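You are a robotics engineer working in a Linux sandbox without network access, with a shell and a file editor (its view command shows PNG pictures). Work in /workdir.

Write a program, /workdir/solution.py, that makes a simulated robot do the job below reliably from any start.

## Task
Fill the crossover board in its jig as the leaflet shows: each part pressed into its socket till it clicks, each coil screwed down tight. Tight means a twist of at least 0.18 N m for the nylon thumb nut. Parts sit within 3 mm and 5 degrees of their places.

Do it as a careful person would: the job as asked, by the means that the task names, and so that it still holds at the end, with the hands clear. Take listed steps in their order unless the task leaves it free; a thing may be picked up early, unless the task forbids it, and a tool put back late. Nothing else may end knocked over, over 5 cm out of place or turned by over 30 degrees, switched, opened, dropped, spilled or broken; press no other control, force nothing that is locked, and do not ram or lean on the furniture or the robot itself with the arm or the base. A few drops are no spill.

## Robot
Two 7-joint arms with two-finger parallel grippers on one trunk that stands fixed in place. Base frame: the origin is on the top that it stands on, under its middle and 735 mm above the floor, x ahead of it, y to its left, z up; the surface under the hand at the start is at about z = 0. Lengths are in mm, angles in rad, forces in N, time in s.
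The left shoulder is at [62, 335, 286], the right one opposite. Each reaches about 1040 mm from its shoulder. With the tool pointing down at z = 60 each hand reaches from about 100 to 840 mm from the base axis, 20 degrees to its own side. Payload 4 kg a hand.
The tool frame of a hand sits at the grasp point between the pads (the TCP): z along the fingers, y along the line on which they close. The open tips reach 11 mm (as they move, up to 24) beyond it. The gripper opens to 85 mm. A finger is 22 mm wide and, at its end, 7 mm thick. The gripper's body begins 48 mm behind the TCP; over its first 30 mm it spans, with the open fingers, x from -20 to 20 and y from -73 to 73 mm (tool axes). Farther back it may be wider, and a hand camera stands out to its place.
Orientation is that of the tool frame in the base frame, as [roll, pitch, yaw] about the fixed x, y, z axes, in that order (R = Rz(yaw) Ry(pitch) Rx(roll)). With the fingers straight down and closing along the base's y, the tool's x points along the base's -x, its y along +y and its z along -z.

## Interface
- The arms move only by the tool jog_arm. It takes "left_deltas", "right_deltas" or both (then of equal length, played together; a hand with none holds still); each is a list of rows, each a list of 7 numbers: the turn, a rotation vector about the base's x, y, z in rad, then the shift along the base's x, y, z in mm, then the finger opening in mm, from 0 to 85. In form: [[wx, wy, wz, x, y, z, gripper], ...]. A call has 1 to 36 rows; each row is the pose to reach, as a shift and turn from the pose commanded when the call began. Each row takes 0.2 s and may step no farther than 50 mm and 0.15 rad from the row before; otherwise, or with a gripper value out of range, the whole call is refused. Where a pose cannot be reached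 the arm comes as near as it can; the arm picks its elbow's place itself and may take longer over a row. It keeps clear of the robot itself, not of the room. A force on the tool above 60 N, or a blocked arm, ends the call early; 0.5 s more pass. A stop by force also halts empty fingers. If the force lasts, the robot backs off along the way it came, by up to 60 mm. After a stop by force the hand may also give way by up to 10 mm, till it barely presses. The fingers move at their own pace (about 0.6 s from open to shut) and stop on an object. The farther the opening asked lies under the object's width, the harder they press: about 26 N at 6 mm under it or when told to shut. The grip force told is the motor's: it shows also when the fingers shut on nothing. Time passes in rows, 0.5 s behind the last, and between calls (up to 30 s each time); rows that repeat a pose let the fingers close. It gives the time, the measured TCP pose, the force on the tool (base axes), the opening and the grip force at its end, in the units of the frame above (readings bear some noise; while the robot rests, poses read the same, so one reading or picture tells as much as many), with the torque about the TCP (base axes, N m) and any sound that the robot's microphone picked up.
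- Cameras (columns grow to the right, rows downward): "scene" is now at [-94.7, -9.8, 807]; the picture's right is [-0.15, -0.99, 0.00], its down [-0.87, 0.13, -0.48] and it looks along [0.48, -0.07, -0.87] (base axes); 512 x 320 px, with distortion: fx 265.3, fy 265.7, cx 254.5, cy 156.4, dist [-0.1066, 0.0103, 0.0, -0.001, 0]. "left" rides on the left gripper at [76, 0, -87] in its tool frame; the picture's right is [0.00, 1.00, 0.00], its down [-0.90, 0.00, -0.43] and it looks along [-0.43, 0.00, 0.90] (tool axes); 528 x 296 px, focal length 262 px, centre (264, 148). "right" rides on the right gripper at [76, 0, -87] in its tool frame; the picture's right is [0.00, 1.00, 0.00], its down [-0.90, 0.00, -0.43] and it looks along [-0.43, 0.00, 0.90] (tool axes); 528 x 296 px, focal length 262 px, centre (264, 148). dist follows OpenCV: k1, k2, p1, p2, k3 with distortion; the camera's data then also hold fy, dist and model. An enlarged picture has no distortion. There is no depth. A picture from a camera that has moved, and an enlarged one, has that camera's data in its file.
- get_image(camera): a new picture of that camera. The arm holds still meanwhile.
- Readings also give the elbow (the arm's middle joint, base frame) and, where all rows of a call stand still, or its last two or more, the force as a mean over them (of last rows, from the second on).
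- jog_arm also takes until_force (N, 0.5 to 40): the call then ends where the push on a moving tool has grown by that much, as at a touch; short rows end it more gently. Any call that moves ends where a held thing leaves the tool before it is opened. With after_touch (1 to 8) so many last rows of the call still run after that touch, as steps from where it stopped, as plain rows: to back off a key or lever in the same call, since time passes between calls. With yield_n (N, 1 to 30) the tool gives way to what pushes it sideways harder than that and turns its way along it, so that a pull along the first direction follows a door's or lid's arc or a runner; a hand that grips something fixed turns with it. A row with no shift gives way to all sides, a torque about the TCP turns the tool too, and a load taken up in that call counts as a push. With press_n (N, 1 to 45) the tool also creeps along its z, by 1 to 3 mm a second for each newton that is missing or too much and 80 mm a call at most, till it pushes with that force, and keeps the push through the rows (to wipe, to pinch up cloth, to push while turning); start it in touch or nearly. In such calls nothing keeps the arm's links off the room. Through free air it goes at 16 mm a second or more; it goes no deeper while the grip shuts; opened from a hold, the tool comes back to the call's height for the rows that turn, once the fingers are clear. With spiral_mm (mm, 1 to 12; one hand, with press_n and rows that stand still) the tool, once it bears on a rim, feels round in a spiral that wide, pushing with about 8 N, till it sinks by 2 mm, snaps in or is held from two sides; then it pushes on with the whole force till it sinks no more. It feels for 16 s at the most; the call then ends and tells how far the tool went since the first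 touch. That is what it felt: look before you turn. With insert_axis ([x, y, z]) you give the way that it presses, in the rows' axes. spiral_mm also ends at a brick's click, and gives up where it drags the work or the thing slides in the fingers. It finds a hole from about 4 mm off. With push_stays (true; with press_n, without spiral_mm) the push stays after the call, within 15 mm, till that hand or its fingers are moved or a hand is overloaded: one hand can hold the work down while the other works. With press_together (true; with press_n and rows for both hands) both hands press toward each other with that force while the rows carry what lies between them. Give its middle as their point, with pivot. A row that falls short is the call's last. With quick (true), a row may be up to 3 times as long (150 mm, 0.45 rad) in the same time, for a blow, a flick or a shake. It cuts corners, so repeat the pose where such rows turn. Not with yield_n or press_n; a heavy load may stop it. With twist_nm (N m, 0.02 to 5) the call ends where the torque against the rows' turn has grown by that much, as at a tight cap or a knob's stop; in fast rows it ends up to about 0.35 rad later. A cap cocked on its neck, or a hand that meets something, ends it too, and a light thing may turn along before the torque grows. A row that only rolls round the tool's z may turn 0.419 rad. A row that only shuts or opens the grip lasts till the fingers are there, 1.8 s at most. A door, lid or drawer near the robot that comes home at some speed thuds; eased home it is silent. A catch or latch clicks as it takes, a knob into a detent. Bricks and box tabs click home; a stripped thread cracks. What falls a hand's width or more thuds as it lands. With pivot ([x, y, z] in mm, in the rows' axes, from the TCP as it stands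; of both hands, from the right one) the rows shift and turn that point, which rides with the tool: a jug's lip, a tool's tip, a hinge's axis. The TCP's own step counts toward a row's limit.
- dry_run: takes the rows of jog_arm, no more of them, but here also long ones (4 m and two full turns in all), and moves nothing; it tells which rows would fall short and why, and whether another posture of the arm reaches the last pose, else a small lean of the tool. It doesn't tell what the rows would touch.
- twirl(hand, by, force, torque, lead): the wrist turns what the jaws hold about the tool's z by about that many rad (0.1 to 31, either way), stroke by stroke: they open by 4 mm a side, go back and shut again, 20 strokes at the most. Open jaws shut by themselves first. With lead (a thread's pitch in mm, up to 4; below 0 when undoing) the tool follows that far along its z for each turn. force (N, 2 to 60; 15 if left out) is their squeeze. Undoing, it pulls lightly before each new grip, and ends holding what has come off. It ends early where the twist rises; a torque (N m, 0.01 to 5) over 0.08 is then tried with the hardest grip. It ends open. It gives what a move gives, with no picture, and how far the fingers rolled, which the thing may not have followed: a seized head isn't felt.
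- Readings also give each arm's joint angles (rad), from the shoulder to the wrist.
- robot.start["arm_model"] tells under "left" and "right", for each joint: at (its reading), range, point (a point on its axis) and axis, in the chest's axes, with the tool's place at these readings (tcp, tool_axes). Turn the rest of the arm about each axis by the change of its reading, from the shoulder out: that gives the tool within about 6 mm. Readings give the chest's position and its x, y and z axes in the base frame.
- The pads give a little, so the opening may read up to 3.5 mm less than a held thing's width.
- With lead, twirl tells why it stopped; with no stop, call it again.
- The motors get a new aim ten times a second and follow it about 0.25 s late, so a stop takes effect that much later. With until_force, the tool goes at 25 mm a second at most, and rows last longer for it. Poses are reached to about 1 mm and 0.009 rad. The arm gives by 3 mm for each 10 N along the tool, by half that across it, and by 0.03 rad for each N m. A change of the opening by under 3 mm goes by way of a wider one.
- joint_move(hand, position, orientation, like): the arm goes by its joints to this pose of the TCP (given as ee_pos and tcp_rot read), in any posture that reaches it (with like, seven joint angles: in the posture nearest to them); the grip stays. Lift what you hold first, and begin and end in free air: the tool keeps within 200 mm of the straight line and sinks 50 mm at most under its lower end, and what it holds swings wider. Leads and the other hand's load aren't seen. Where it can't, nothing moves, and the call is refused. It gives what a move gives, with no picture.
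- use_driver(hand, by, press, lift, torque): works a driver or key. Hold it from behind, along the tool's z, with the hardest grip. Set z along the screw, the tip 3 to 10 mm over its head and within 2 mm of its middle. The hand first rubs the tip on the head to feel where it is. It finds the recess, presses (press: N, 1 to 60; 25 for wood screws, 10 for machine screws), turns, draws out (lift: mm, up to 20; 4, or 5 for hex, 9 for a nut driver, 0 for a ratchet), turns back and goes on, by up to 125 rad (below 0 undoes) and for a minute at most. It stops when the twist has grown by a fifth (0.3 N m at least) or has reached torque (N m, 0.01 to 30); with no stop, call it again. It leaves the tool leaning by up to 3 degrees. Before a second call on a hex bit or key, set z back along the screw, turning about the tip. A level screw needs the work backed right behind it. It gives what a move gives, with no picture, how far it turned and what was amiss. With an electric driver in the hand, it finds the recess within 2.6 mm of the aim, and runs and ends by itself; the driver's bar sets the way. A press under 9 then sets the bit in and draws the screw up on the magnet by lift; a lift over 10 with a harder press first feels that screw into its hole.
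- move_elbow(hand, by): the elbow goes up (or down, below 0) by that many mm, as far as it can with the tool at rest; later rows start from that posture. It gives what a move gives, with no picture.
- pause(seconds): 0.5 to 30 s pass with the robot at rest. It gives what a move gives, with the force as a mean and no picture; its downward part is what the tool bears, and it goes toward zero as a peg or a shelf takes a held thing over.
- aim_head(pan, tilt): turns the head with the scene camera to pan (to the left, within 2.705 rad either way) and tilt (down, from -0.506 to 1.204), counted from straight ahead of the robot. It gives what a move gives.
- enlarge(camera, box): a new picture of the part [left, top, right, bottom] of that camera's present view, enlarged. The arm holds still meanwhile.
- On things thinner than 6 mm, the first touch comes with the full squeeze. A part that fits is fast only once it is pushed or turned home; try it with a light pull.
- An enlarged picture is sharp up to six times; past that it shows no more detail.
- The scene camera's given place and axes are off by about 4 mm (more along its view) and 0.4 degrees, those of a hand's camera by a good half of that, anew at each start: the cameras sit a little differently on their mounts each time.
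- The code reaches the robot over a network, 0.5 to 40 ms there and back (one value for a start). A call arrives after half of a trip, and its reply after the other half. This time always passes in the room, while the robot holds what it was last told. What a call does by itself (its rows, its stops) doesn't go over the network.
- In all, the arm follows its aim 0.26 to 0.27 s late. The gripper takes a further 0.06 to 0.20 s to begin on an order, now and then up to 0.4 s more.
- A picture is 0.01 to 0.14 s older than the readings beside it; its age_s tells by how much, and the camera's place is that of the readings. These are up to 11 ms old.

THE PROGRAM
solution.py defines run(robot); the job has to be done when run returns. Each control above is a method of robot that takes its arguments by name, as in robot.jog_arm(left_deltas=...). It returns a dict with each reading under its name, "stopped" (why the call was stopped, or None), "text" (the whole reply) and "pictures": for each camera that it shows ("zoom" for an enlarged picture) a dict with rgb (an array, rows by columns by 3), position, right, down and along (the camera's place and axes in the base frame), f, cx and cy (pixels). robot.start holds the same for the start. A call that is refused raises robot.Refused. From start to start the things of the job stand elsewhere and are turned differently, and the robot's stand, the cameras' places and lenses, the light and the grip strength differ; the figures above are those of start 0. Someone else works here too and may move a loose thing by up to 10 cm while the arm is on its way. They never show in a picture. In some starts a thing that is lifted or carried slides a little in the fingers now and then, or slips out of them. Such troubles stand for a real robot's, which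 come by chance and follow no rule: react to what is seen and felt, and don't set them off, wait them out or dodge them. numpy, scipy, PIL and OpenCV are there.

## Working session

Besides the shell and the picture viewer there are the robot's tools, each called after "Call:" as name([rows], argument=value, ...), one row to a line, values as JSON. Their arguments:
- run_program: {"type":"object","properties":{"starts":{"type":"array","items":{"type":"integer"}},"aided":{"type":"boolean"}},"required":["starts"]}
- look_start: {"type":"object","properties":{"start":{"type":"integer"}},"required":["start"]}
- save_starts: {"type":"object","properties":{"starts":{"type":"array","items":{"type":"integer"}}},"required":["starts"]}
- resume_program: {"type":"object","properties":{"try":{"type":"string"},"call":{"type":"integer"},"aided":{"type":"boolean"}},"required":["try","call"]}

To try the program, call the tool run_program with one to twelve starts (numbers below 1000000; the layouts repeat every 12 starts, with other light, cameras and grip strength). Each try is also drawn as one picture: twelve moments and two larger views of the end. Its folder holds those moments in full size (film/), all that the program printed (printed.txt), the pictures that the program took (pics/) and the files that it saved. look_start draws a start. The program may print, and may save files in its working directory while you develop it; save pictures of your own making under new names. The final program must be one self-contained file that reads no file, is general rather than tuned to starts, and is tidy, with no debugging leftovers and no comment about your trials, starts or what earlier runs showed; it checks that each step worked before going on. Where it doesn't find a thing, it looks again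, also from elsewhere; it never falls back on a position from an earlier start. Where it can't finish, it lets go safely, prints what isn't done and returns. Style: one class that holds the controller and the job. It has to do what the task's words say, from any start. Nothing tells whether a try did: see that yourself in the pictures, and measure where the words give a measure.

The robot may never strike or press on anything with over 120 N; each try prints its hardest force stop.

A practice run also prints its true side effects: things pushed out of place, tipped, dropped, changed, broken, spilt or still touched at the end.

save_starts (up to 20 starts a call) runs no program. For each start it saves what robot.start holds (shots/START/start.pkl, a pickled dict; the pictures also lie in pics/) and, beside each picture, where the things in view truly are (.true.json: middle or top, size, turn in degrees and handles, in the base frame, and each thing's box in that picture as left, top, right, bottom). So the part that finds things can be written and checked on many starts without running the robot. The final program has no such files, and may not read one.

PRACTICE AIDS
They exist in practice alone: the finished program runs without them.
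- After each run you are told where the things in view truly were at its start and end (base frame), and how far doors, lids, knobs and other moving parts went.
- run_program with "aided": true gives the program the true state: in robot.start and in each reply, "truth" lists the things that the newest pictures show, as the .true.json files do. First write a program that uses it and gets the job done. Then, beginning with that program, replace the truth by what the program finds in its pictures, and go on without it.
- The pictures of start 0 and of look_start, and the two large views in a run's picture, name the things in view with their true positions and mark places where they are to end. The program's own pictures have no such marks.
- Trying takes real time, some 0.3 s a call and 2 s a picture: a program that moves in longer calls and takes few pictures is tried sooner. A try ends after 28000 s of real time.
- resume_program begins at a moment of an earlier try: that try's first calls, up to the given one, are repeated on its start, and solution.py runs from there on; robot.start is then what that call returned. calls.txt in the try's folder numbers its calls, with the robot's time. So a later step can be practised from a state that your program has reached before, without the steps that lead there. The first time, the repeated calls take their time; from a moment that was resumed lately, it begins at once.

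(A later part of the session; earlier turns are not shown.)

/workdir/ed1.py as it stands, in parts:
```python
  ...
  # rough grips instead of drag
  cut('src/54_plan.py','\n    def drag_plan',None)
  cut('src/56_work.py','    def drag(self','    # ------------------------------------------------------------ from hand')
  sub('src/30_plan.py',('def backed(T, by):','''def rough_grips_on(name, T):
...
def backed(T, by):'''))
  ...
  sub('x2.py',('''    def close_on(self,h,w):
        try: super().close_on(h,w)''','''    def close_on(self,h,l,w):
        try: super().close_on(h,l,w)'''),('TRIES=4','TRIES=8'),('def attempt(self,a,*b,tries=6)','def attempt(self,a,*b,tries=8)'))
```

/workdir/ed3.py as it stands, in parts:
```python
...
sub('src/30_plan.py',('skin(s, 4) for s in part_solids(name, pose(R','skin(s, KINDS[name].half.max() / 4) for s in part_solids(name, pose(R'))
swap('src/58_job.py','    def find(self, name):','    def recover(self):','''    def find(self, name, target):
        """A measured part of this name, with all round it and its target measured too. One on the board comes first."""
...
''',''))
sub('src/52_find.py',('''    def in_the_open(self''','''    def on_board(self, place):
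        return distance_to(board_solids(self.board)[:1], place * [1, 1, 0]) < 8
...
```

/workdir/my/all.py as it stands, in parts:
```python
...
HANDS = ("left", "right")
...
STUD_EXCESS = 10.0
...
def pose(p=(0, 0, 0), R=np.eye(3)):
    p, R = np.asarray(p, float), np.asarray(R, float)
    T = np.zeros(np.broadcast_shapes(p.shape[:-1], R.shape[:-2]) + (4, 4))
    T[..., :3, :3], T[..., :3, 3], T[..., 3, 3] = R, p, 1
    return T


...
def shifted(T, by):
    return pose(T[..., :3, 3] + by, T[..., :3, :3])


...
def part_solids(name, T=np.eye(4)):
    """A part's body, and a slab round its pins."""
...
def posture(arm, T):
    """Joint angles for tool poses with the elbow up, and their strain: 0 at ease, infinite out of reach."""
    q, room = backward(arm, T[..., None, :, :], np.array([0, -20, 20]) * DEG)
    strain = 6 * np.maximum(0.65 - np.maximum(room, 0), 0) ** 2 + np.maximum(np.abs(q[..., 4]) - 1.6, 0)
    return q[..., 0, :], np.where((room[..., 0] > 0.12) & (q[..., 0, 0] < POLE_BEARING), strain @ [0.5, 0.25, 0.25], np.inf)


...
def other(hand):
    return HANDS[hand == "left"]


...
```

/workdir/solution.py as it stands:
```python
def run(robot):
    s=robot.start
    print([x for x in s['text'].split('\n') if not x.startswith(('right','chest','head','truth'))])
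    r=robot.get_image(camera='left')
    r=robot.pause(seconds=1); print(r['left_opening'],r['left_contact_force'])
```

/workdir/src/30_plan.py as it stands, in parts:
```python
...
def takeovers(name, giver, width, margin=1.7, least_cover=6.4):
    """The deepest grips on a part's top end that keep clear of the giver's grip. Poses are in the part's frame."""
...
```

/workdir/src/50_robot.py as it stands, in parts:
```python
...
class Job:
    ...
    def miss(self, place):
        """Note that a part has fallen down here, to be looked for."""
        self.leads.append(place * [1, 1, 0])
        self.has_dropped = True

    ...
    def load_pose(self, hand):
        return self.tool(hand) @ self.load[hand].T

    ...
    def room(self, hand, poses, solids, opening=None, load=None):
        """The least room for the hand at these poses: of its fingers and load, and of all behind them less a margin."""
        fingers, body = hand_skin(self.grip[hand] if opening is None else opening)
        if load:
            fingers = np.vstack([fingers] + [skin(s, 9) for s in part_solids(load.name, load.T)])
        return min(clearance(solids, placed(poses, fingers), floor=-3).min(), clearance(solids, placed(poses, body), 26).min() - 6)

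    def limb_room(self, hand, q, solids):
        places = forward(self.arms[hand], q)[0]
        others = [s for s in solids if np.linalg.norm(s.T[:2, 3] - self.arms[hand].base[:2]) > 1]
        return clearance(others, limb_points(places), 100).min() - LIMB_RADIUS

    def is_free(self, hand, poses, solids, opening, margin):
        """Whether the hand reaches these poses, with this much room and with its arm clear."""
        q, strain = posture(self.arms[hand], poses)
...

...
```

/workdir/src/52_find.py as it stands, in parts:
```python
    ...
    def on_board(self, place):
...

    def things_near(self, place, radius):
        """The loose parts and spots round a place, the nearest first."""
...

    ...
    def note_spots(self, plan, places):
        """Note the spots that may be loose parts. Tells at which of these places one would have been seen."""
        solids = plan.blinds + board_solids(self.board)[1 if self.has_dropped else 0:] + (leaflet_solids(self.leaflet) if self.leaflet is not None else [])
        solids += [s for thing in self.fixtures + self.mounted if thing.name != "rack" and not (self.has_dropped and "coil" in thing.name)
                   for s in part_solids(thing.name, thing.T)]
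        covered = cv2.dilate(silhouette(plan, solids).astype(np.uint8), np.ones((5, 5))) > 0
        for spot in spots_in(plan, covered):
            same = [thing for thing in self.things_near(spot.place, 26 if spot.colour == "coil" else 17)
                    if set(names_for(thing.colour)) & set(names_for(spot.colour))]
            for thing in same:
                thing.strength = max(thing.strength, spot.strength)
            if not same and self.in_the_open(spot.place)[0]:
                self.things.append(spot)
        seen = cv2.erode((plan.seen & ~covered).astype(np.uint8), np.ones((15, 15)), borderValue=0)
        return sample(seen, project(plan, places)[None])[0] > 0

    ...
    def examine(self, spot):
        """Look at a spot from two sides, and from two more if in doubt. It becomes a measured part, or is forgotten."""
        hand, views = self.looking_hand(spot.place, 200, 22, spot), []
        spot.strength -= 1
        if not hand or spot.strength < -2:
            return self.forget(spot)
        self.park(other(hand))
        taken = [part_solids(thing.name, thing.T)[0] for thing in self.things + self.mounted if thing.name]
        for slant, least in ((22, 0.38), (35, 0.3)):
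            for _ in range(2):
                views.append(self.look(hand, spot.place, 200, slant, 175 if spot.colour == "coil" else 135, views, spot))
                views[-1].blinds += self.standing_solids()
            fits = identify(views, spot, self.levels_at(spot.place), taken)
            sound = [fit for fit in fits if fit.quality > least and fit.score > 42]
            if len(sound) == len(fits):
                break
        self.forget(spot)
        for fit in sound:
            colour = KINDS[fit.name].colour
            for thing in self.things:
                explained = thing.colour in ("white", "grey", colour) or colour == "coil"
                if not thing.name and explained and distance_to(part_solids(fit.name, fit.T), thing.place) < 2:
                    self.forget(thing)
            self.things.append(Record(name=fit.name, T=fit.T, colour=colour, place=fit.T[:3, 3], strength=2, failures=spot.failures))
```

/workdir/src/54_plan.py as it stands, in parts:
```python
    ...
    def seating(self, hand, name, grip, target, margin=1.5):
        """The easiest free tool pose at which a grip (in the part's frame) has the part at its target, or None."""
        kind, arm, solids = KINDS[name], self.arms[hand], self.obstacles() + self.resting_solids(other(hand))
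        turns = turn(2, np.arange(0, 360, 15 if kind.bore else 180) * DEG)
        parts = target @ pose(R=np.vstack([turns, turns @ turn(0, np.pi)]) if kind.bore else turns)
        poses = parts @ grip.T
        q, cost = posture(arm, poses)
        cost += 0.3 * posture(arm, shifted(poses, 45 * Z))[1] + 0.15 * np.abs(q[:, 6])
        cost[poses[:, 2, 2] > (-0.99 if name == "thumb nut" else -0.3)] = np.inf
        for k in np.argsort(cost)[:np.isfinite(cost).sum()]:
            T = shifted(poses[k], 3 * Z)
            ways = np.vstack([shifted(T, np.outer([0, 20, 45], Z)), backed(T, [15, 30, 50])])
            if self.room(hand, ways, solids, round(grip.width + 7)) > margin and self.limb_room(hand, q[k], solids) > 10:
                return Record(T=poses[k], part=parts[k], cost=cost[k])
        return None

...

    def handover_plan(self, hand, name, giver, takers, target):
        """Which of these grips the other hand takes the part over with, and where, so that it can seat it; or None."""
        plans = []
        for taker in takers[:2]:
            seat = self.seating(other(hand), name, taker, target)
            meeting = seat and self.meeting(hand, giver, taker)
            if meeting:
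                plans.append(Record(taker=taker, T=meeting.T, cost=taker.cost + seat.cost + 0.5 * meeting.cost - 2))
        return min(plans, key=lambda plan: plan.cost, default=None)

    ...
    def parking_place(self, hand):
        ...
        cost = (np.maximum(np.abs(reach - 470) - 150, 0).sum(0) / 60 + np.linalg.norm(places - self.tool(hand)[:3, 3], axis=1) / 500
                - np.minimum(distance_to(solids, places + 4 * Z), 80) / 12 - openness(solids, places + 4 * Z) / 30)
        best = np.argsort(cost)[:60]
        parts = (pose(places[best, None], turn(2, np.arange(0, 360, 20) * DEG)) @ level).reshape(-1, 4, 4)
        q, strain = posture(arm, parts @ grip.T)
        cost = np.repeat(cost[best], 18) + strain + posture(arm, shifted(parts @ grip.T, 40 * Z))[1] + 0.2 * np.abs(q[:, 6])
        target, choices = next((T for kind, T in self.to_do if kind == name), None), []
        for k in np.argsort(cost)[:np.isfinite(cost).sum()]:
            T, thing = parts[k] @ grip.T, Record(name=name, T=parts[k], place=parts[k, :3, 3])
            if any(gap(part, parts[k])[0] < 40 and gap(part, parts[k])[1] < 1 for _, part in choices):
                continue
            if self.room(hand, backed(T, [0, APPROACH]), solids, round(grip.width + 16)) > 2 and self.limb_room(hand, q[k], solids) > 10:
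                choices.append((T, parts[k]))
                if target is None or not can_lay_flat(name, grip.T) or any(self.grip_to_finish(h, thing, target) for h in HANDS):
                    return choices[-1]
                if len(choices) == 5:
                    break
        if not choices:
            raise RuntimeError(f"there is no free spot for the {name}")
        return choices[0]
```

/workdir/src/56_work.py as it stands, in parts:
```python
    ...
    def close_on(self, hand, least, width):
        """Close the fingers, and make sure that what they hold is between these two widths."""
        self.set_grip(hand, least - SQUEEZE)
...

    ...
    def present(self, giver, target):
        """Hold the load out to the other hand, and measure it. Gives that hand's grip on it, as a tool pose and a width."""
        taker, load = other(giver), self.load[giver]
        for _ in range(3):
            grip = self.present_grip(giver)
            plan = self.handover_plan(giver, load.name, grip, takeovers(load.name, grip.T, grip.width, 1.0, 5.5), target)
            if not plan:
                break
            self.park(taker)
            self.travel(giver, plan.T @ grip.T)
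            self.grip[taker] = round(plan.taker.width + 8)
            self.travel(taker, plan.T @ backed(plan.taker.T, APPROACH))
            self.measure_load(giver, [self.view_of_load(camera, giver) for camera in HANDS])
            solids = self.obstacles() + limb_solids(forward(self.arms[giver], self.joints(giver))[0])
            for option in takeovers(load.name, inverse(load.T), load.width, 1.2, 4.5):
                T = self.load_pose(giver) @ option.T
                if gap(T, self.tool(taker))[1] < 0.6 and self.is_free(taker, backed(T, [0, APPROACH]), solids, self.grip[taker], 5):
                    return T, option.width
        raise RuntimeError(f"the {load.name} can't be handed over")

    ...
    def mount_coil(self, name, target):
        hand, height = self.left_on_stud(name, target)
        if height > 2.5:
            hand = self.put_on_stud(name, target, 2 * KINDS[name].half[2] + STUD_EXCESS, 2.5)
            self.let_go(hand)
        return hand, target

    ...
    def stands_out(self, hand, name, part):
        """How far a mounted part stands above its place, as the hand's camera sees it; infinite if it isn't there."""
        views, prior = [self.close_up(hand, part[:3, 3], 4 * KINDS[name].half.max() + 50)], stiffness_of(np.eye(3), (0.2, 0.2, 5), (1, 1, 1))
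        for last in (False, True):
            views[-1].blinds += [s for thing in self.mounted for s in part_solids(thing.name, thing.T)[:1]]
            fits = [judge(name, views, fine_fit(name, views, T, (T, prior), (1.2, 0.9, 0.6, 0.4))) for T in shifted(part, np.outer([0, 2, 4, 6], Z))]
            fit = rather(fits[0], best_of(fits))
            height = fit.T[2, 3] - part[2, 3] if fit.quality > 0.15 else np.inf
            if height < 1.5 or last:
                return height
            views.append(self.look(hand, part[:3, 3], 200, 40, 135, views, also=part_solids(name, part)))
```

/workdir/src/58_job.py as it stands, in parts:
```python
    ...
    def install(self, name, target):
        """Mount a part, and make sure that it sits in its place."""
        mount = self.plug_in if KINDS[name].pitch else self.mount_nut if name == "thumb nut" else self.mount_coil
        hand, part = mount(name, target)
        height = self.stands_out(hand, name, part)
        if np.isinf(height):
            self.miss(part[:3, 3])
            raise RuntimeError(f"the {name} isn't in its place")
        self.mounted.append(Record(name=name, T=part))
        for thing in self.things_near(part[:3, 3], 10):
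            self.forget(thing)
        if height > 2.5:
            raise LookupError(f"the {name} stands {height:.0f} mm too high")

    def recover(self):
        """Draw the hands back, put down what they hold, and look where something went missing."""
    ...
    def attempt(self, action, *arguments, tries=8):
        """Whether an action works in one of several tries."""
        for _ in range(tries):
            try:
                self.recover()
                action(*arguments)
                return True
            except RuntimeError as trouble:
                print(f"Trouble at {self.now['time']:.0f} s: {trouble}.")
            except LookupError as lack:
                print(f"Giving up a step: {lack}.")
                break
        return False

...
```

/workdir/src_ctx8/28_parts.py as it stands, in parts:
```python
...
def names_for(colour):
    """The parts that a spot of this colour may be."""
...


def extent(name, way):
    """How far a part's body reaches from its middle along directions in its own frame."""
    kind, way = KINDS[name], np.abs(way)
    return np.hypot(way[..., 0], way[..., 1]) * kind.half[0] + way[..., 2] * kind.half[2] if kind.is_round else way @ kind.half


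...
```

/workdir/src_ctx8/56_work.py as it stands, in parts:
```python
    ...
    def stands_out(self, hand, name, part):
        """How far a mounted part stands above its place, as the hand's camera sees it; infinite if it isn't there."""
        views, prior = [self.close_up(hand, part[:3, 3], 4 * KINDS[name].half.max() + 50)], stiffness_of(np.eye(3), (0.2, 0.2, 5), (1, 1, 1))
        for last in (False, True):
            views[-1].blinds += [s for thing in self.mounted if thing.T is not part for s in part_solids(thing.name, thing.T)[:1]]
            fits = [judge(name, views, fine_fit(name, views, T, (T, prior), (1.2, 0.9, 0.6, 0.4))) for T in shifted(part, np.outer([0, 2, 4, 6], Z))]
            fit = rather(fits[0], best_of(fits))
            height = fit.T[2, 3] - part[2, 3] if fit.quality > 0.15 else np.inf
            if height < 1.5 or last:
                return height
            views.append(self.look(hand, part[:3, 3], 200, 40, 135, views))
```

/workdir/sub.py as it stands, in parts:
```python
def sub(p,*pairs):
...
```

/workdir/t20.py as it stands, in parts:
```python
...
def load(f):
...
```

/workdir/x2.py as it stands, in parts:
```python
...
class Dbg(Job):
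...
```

```bash
cd /workdir; cat > ed4.py <<'E'
from ed1 import *
sub('src/56_work.py',('for thing in self.mounted for s','for thing in self.mounted if thing.T is not part for s'),
(', also=part_solids(name, part)))','))'))
sub('src/58_job.py',('''        height = self.stands_out(hand, name, part)
        if np.isinf(height):
            self.miss(part[:3, 3])
            raise RuntimeError(f"the {name} isn't in its place")
        self.mounted.append(Record(name=name, T=part))
''','''        self.mounted.append(measured_part(name, part))
        height = self.stands_out(hand, name, part)
        if np.isinf(height):
            self.miss(self.mounted.pop().place)
            raise RuntimeError(f"the {name} isn't in its place")
'''),('except RuntimeError as trouble','except (RuntimeError, ValueError) as trouble'))
sub('src/52_find.py',('''            same = [thing for thing in self.things_near(spot.place, 26 if spot.colour == "coil" else 17)
                    if set(names_for(thing.colour)) & set(names_for(spot.colour))]
''','''            same = [thing for thing in self.things + self.mounted if set(names_for(thing.colour)) & set(names_for(spot.colour))
                    and np.linalg.norm((thing.place - spot.place)[:2]) < (26 if spot.colour == "coil" else 17)]
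'''),('Record(name=fit.name, T=fit.T, colour=colour, place=fit.T[:3, 3], strength=2, failures=spot.failures)','measured_part(fit.name, fit.T, spot.failures)'))
sub('src/28_parts.py',('def extent(name, way):','''def measured_part(name, T, failures=0):
    """What is kept of a part. A spot is kept in the same way, but has no name and no pose."""
    return Record(name=name, T=T, colour=KINDS[name].colour, place=T[:3, 3], strength=2, failures=failures)


def extent(name, way):'''))
sub('src/54_plan.py',
('''        q, cost = posture(arm, poses)
        cost += 0.3 * posture(arm, shifted(poses, 45 * Z))[1] + 0.15 * np.abs(q[:, 6])''','''        q, cost = posture(arm, poses)
        cost += 0.3 * posture(arm, shifted(poses, 45 * Z))[1] + 0.15 * np.abs(q[:, 6])'''),
('''            T, thing = parts[k] @ grip.T, Record(name=name, T=parts[k], place=parts[k, :3, 3])''','''            T, thing = parts[k] @ grip.T, measured_part(name, parts[k])'''),
('''            if self.room(hand, backed(T, [0, APPROACH]), solids, round(grip.width + 16)) > 2 and self.limb_room(hand, q[k], solids) > 10:''',
 '''            if self.is_free(hand, backed(T, [0, APPROACH]), solids, round(grip.width + 16), 2):'''))
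E
python ed4.py; cat t17.py; grep -n -B6 -A3 "met something" runs/022_start47/log.txt runs/022_start49/log.txt | cut -c1-250
```

```text
# kinematic mock: runs the whole job offline on the measured layouts
exec(open('/workdir/t15.py').read().split("def one")[0])
import traceback
def judge(name,views,T): return Record(name=name,T=T,quality=1,score=99,seen=50)
import collections
def lying_fit(name,views,T,r=None): return T
class Fake(Job):
    def call(self,control,**a):
        now=dict(self.now); now['stopped']=None; now['text']='snap rose to the torque'
        if control=='dry_run': return {}
        if control=='jog_arm':
            for h in HANDS:
                if h+'_deltas' in a:
                    rows=np.array(a[h+'_deltas']); assert 0<len(rows)<=36,len(rows)
                    R=np.vstack([np.eye(3)[None],spin(rows[:,:3])]); P=np.vstack([[0,0,0],rows[:,3:6]])
                    d=np.linalg.norm(np.diff(P,axis=0),axis=1).max(); w=np.linalg.norm(spin_of(R[1:]@np.swapaxes(R[:-1],1,2)),axis=1).max()
                    if d>50 or w>(.419 if 'twist_nm' in a else .15): self.out.append(f'  STEP {d:.0f} {w:.2f} {[f.name for f in traceback.extract_stack()[-6:-1]]}')
                    T=self.tool(h); path=pose(T[:3,3]+P,R@T[:3,:3]); T=path[-1]
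                    if 'twist_nm' in a:
                        r=self.room(h,path,self.obstacles()[:-1] if 0 else [s for s in self.obstacles() if distance_to([s],T[:3,3])>40],32); q,s=posture(self.arms[h],path)
                        self.sweep=min(getattr(self,'sweep',99),r); self.sw2=max(getattr(self,'sw2',0),s.max())
                    if 'until_force' in a and self.load[h] and self.load[h].name=='thumb nut' and rows[-1,5]<-14 and len(rows)<16: T=shifted(T,8.5*Z)
                    now[h+'_ee_pos']=T[:3,3]; now[h+'_tcp_rot']=Rotation.from_matrix(T[:3,:3]).as_euler('xyz'); now[h+'_joint angles']=posture(self.arms[h],T)[0]
                    now[h+'_opening']=self.load[h].width if self.load[h] else rows[-1,6]; now['time']+=.5+.2*len(rows)
        self.now=now; return now
    def travel(self,hand,goal):
        try: return super().travel(hand,goal)
        except RuntimeError:
            pickle.dump(dict({k:v for k,v in vars(self).items() if k!='robot'},args=(hand,goal)),open(f'my/way_{self.board[1,3]:.0f}_{self.now["time"]:.0f}.pkl','wb')); raise
    def close_on(self,h,w): self.grip[h]=round(w-9); self.now[h+'_opening']=w
    def picture(self,c,box): self.pics+=1; return Record(blinds=[],T=self.tool(c)@self.mounts[c])
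    def measure_load(self,h,v): pass
    def load_in_own_view(self,h,v): return None
    def has_slid(self,h): return False
    def stands_out(self,*a): return 0
    def survey(self,everywhere=False): pass
    def scan(self,p,*a): pass
    def pick_up(self,t,g): super().pick_up(t,g)
    def parking_place(self,h):
        T,P=super().parking_place(h); self.last=(self.load[h].name,P); self.lasts.append(self.last); self.out.append(f'  aside {h} {self.last[0]} from {self.load_pose(h)[:2,3].round()} {P[:3,3].round()} up {P[2,:3].round(1)}'); return T,P
    def drag(self,t,p): self.out.append(f'  drag {t.name} {t.place.round()} {p.by} room {p.room:.0f}'); self.lasts.append((t.name,shifted(t.T,p.by))); super().drag(t,p)
    def examine(self,s):
        h=self.looking_hand(s.place,200,22,s); self.park(other(h)); v=[]
        for _ in range(2): v.append(self.look(h,s.place,200,22,135,v,s))
        s.name,s.T=min(self.lasts[::-1],key=lambda l:np.linalg.norm(l[1][:3,3]-s.place))
def one(a):
    out,tr=a
    if not out: return ''
    w=world(out); j=Fake(Rb); j.board,j.leaflet,j.fixtures,j.things=w.board,w.leaflet,w.fixtures,w.things; j.out=[]; j.lasts=[]; j.pics=0; t0=time.process_time()
    for t in j.things: t.failures=0; t.strength=1; t.colour=KINDS[t.name].colour
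    for i,(n,T) in enumerate(j.steps()):
        j.to_do=[(a,j.board@b) for a,b in j.steps()[i:]]
        try: j.install(n,j.board@T)
        except LookupError: j.mounted.append(Record(name=n,T=j.board@T))
        except RuntimeError as e:
            pickle.dump(dict({k:v for k,v in vars(j).items() if k!='robot'},args=(n,j.board@T)),open(f'my/fail_{out[0][0][-2:]}_{n[:3]}{T[1,3]:.0f}.pkl','wb')); j.things=[t for t in j.things if t.name]
            j.out.append(f'  {n} {T[:2,3]}: {e} {[f.name for f in traceback.extract_tb(e.__traceback__)[1:]]}'); j.load=dict.fromkeys(HANDS); j.mounted.append(Record(name=n,T=j.board@T))
            for h in HANDS:
                Tt=j.rest_pose(h); j.now[h+'_ee_pos']=Tt[:3,3]; j.now[h+'_tcp_rot']=Rotation.from_matrix(Tt[:3,:3]).as_euler('xyz'); j.now[h+'_joint angles']=posture(j.arms[h],Tt)[0]
    return f"{out[0][0]} sim {j.now['time']:.0f} pics {j.pics} cpu {time.process_time()-t0:.0f} sweep {getattr(j,'sweep',0):.0f} {getattr(j,'sw2',0):.1f}\n"+'\n'.join(j.out)
if __name__=='__main__':
    for s in Pool(2).imap(one,[R[int(a)] for a in sys.argv[1:]] or R): print(s,flush=True)
runs/022_start47/log.txt-146-    in right d[-0.55  0.15 -0.7 ] r[-0.1  -0.03 -0.02]
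runs/022_start47/log.txt-147-    closed right 30.0 30.1 16.8 [-0.9, 0.1, -0.6]
runs/022_start47/log.txt-148-    held resistor q0.39 s30 c0.00 w77 2 vs prior (tool) [0.11 0.01 0.93] [ 0.11 -4.58 -0.01] ERR[ 0.04 -0.07  0.31]
runs/022_start47/log.txt-149-    1291 #808 jog_arm left {'until_force': 4} F[-0.7, -0.1, 0.4] p[337.8, 95.2, 102.4] op24.3 ["stopped in row 4 (left hand): the force on the tool changed by as much as was asked; the commanded pose now lies on the row's
runs/022_start47/log.txt-150-    in left d[-0.2  -0.48 -8.91] r[0.06 0.08 0.19]
runs/022_start47/log.txt-151-    ['install', 'plug_in', 'hand_over', 'come_in', 'come_in']
runs/022_start47/log.txt:152:>> Trouble at 1291 s: the left hand met something 9 mm before its grip.
runs/022_start47/log.txt-153-  1296 set_aside left thumb nut
runs/022_start47/log.txt-154-    at [410.49 139.79   7.  ]
runs/022_start47/log.txt-155-  1312 set_aside right resistor
--
runs/022_start49/log.txt-103-975 #473 real1556 INSTALL resistor [ 315. -208.   29.]
runs/022_start49/log.txt-104-  982 examine grey [267.  -3.  10.] [0] []
runs/022_start49/log.txt-105-  982 #481 pick resistor right [234.   4.   6.] c3.1 tilt0 play2 X grip[ 0.   19.31 -3.  ] z[-0. -1. -0.]
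runs/022_start49/log.txt-106-    998 #488 jog_arm right {'until_force': 4} F[-0.7, 0.1, 0.9] p[233.0, 0.8, 30.0] op34.3 ["stopped in row 4 (right hand): the force on the tool changed by as much as was asked; the commanded pose now lies on the row's l
runs/022_start49/log.txt-107-    in right d[-0.11  0.2  -5.18] r[-0.32 -0.17  0.01]
runs/022_start49/log.txt-108-    ['install', 'fetch', 'pick_up', 'pick_up', 'come_in', 'come_in']
runs/022_start49/log.txt:109:>> Trouble at 998 s: the right hand met something 5 mm before its grip.
runs/022_start49/log.txt-110-  1005 scan [234.   4.   6.] [('grey', [265.0, 2.0])]
runs/022_start49/log.txt-111-1005 #496 real1604 INSTALL resistor [ 315. -208.   29.]
runs/022_start49/log.txt-112-  1011 examine white [234.   4.   6.] [0] ['resistor q0.64 s72 c0.63 w112 [233.8   3.7   5.5] up[0. 1. 0.]']
```

```bash
cd /workdir; grep -n -B10 -A1 "find its way" runs/022_start48/log.txt | cut -c1-250;  grep -n -B8 -A3 "handed over" runs/022_start50/log.txt | cut -c1-250; grep -h "Trouble\|Giving" runs/022_start4[0268]/log.txt runs/022_start51/log.txt | cut -c1-120 | head -40
```

```text
14-  150 examine coil [459. 308.  20.] [0] ['medium coil q0.59 s70 c0.83 w119 [460.4 302.7  10. ] up[-0.  0.  1.]']
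15-  150 #116 pick medium coil left [460. 303.  10.] c0.2 tilt0 play5 Y grip[-0.    0.   12.91] z[ 0. -0. -1.]
16-    in left d[-0.48  0.08  0.83] r[ 0.02 -0.11 -0.27]
17-    closed left 45.8 45.6 41.0 [0.2, 0.3, 0.4]
18-    held medium coil q0.46 s24 c0.43 w52 1 vs prior (tool) [0.05 0.09 0.17] [0.03 0.02 0.91] ERR[-0.23 -0.12 -0.45]
19-    183 #136 jog_arm left {'until_force': 4} F[-0.1, 0.7, 0.2] p[372.0, -169.2, 39.2] op45.4 ["stopped in row 23 (left hand): the force on the tool changed by as much as was asked; the commanded pose now lies on the row's line, as far along as the
20-    height d[-0.04  0.37  3.14] r[ 0.1  -0.07  0.06] [-0.1, 0.7, 0.2]
21-    190 #137 jog_arm left {'press_n': 10, 'insert_axis': [0, 0, -1], 'spiral_mm': 3} F[0.2, 0.4, 0.3] p[370.9, -168.0, 39.1] op45.4 ['the left tool went since the first touch: [-1.1, 1.2, 0.1]', 'stopped in row 3 (left hand): it sank and bears aga
22-    height d[-1.38  0.43  3.06] r[ 0.01 -1.41  0.53] [0.2, 0.4, 0.3]
23-    ['install', 'mount_coil', 'put_on_stud', 'lower']
24:>> Trouble at 190 s: the medium coil doesn't find its way in.
25-  193 set_aside left medium coil
201-    1565 #837 jog_arm right {'press_n': 16, 'insert_axis': [0, 0, -1]} F[-1.8, -3.4, 14.5] p[314.1, -6.4, 62.9] op19.5 ['heard: snap']
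202-    stands_out 0.6244893169335626 ERR[ 0.19 -0.02 -0.11]
203-1569 #841 real2338 INSTALL blue capacitor [ 315. -234.   38.]
204-  1577 examine blue [ 258. -538.   10.] [0] ['blue capacitor q0.70 s98 c0.89 w140 [ 257.4 -536.9   10. ] up[-0.2  1.  -0. ]']
205-  1577 #849 pick blue capacitor left [ 257. -537.   10.] c2.3 tilt36 play5 X grip[ -3.37  16.89 -18.22] z[ 0.16 -0.79  0.59]
206-    in left d[ 0.26 -0.37  0.43] r[ 0.18  0.02 -0.19]
207-    closed left 20.0 20.1 34.1 [-0.3, 0.1, 0.0]
208-    ['install', 'plug_in', 'hand_over']
209:>> Trouble at 1604 s: the blue capacitor can't be handed over.
210-  1604 set_aside left blue capacitor
211-    1622 #864 jog_arm left {'until_force': 4} F[0.8, 0.3, 1.5] p[402.6, 103.4, 27.1] op20.1 ["stopped in row 16 (left hand): the force on the tool changed by as much as was asked; the commanded pose now lies on the row's line, as far along as the
212-    at [395.35 119.9    9.81]
>> Trouble at 1443 s: the blue capacitor slipped out of the right hand.
>> Trouble at 881 s: jog_arm was refused: row 1 steps farther than a row can; nothing moved.
>> Giving up a step: no thumb nut is to be found.
>> Trouble at 190 s: the medium coil doesn't find its way in.
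>> Trouble at 1993 s: the grey terminal block slipped out of the left hand.
>> Trouble at 1827 s: there is no room to grip the fuse.
>> Trouble at 1827 s: there is no room to grip the fuse.
>> Trouble at 1827 s: there is no room to grip the fuse.
>> Trouble at 1827 s: there is no room to grip the fuse.
```

```bash
cd /workdir; cat > ed5.py <<'E'
from ed1 import *
sub('src/56_work.py',('+ STUD_EXCESS, 2.5)','+ STUD_EXCESS, 8)'),('takeovers(load.name, grip.T, grip.width, 1.0, 5.5), target)','takeovers(load.name, grip.T, grip.width, 1.0, 5.5), target, 0.7)'))
sub('src/54_plan.py',('def handover_plan(self, hand, name, giver, takers, target):','def handover_plan(self, hand, name, giver, takers, target, margin=1.5):'),('self.seating(other(hand), name, taker, target)','self.seating(other(hand), name, taker, target, margin)'))
sub('t17.py',('def close_on(self,h,w)','def close_on(self,h,l,w)'),("j.mounted.append(Record(name=n,T=j.board@T))\n        except","j.mounted.append(measured_part(n,j.board@T))\n        except"),("j.load=dict.fromkeys(HANDS); j.mounted.append(Record(name=n,T=j.board@T))","j.load=dict.fromkeys(HANDS); j.mounted.append(measured_part(n,j.board@T))"),("try: j.install(n,j.board@T)","try: j.recover(); j.install(n,j.board@T)"))
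E
python ed5.py; cat off.py | head; head -12 t15.py | cut -c1-200; time OMP_NUM_THREADS=1 python t17.py 0 1 2>&1 | tail -30
```

```text
import pickle,glob,time,json
open('/workdir/my/all.py','w').write(''.join(open(f).read() for f in sorted(glob.glob('/workdir/src/*.py')))); exec(compile(open('/workdir/my/all.py').read(),'/workdir/my/all.py','exec'))
np.set_printoptions(precision=2,suppress=True,linewidth=200)
def draw(name,T,v,im=None,col=(0,255,0)):
    im=v.rgb[:,:,::-1].copy() if im is None else im; o=outline(name,T,v,v.blinds)
    for p,w in zip(o.pixels,o.weight):
        if w>0: cv2.circle(im,(int(round(p[0]*8)),int(round(p[1]*8))),10,col if w>.5 else (0,200,255),-1,cv2.LINE_AA,3)
    return im
def tile(ims,cols,scale=1,out='/workdir/my/a.png'):
    h,w=ims[0].shape[:2]; ims=[cv2.resize(i,(int(w*scale),int(h*scale)),interpolation=cv2.INTER_AREA) for i in ims]
exec(open('/workdir/ev.py').read())
from multiprocessing import Pool
st=pickle.load(open('shots/0/start.pkl','rb'))
class Rb: start=st
R=pickle.load(open('my/fits.pkl','rb'))
def targets(B):
    out=[(n,B@pose((x,y,KINDS[n].half[2]-7))) for n,x,y in STUDS]+[('thumb nut',B@pose((x,y,2*KINDS[n].half[2]))) for n,x,y in STUDS]
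    return out+[(n,B@pose((x,y,KINDS[n].half[2]),turn(2,a*DEG))) for n,x,y,a in SOCKETS]
def world(out):
    L=pickle.load(open(out[0][0]+'/log.pkl','rb')); j=Job(Rb); j.board,j.leaflet=L['board'],L['leaflet']; j.fixtures=[Record(**f) for f in L['fixtures']]
    for r,k,th,F in sorted(out,key=lambda o:-o[3][0]['score']):
        f=Record(**F[0])
runs/011_start12 sim 903 pics 90 cpu 97 sweep 20 0.4
  aside left thumb nut from [ 146. -374.] [410.  85.   7.] up [0. 0. 1.]
  aside left resistor from [ 163. -324.] [410.  85.   6.] up [0. 1. 0.]
runs/013_start13 sim 804 pics 82 cpu 86 sweep 20 0.2
  aside right grey terminal block from [461. 168.] [410. 145.   7.] up [0. 1. 0.]
  aside right grey terminal block from [  33. -457.] [155. -95.   7.] up [0. 1. 0.]
real	1m38.146s
user	3m2.307s
sys	0m0.951s
```

```bash
cd /workdir
cat > x3.py <<'E'

_jog=Dbg.jog; _lg=Dbg.let_go; INJ=dict(strokes=0,coil=0)
def jog(self,hand,path,openings=None,**o):
    if 'twist_nm' in o:
        INJ['strokes']+=1
        if INJ['strokes']==11: raise RuntimeError('INJECTED stroke')
    return _jog(self,hand,path,openings,**o)
def let_go(self,hand,play=8):
    n=self.load[hand] and self.load[hand].name; on=n and self.on_board(self.load_pose(hand)[:3,3]); _lg(self,hand,play)
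    if n=='small coil' and on and not INJ['coil']: INJ['coil']=1; raise RuntimeError('INJECTED coil')
Dbg.jog=jog; Dbg.let_go=let_go
E
cat src/*.py x2.py x3.py > solution.py; python -c "import ast;ast.parse(open('solution.py').read())"
```

```text
(no output)
```

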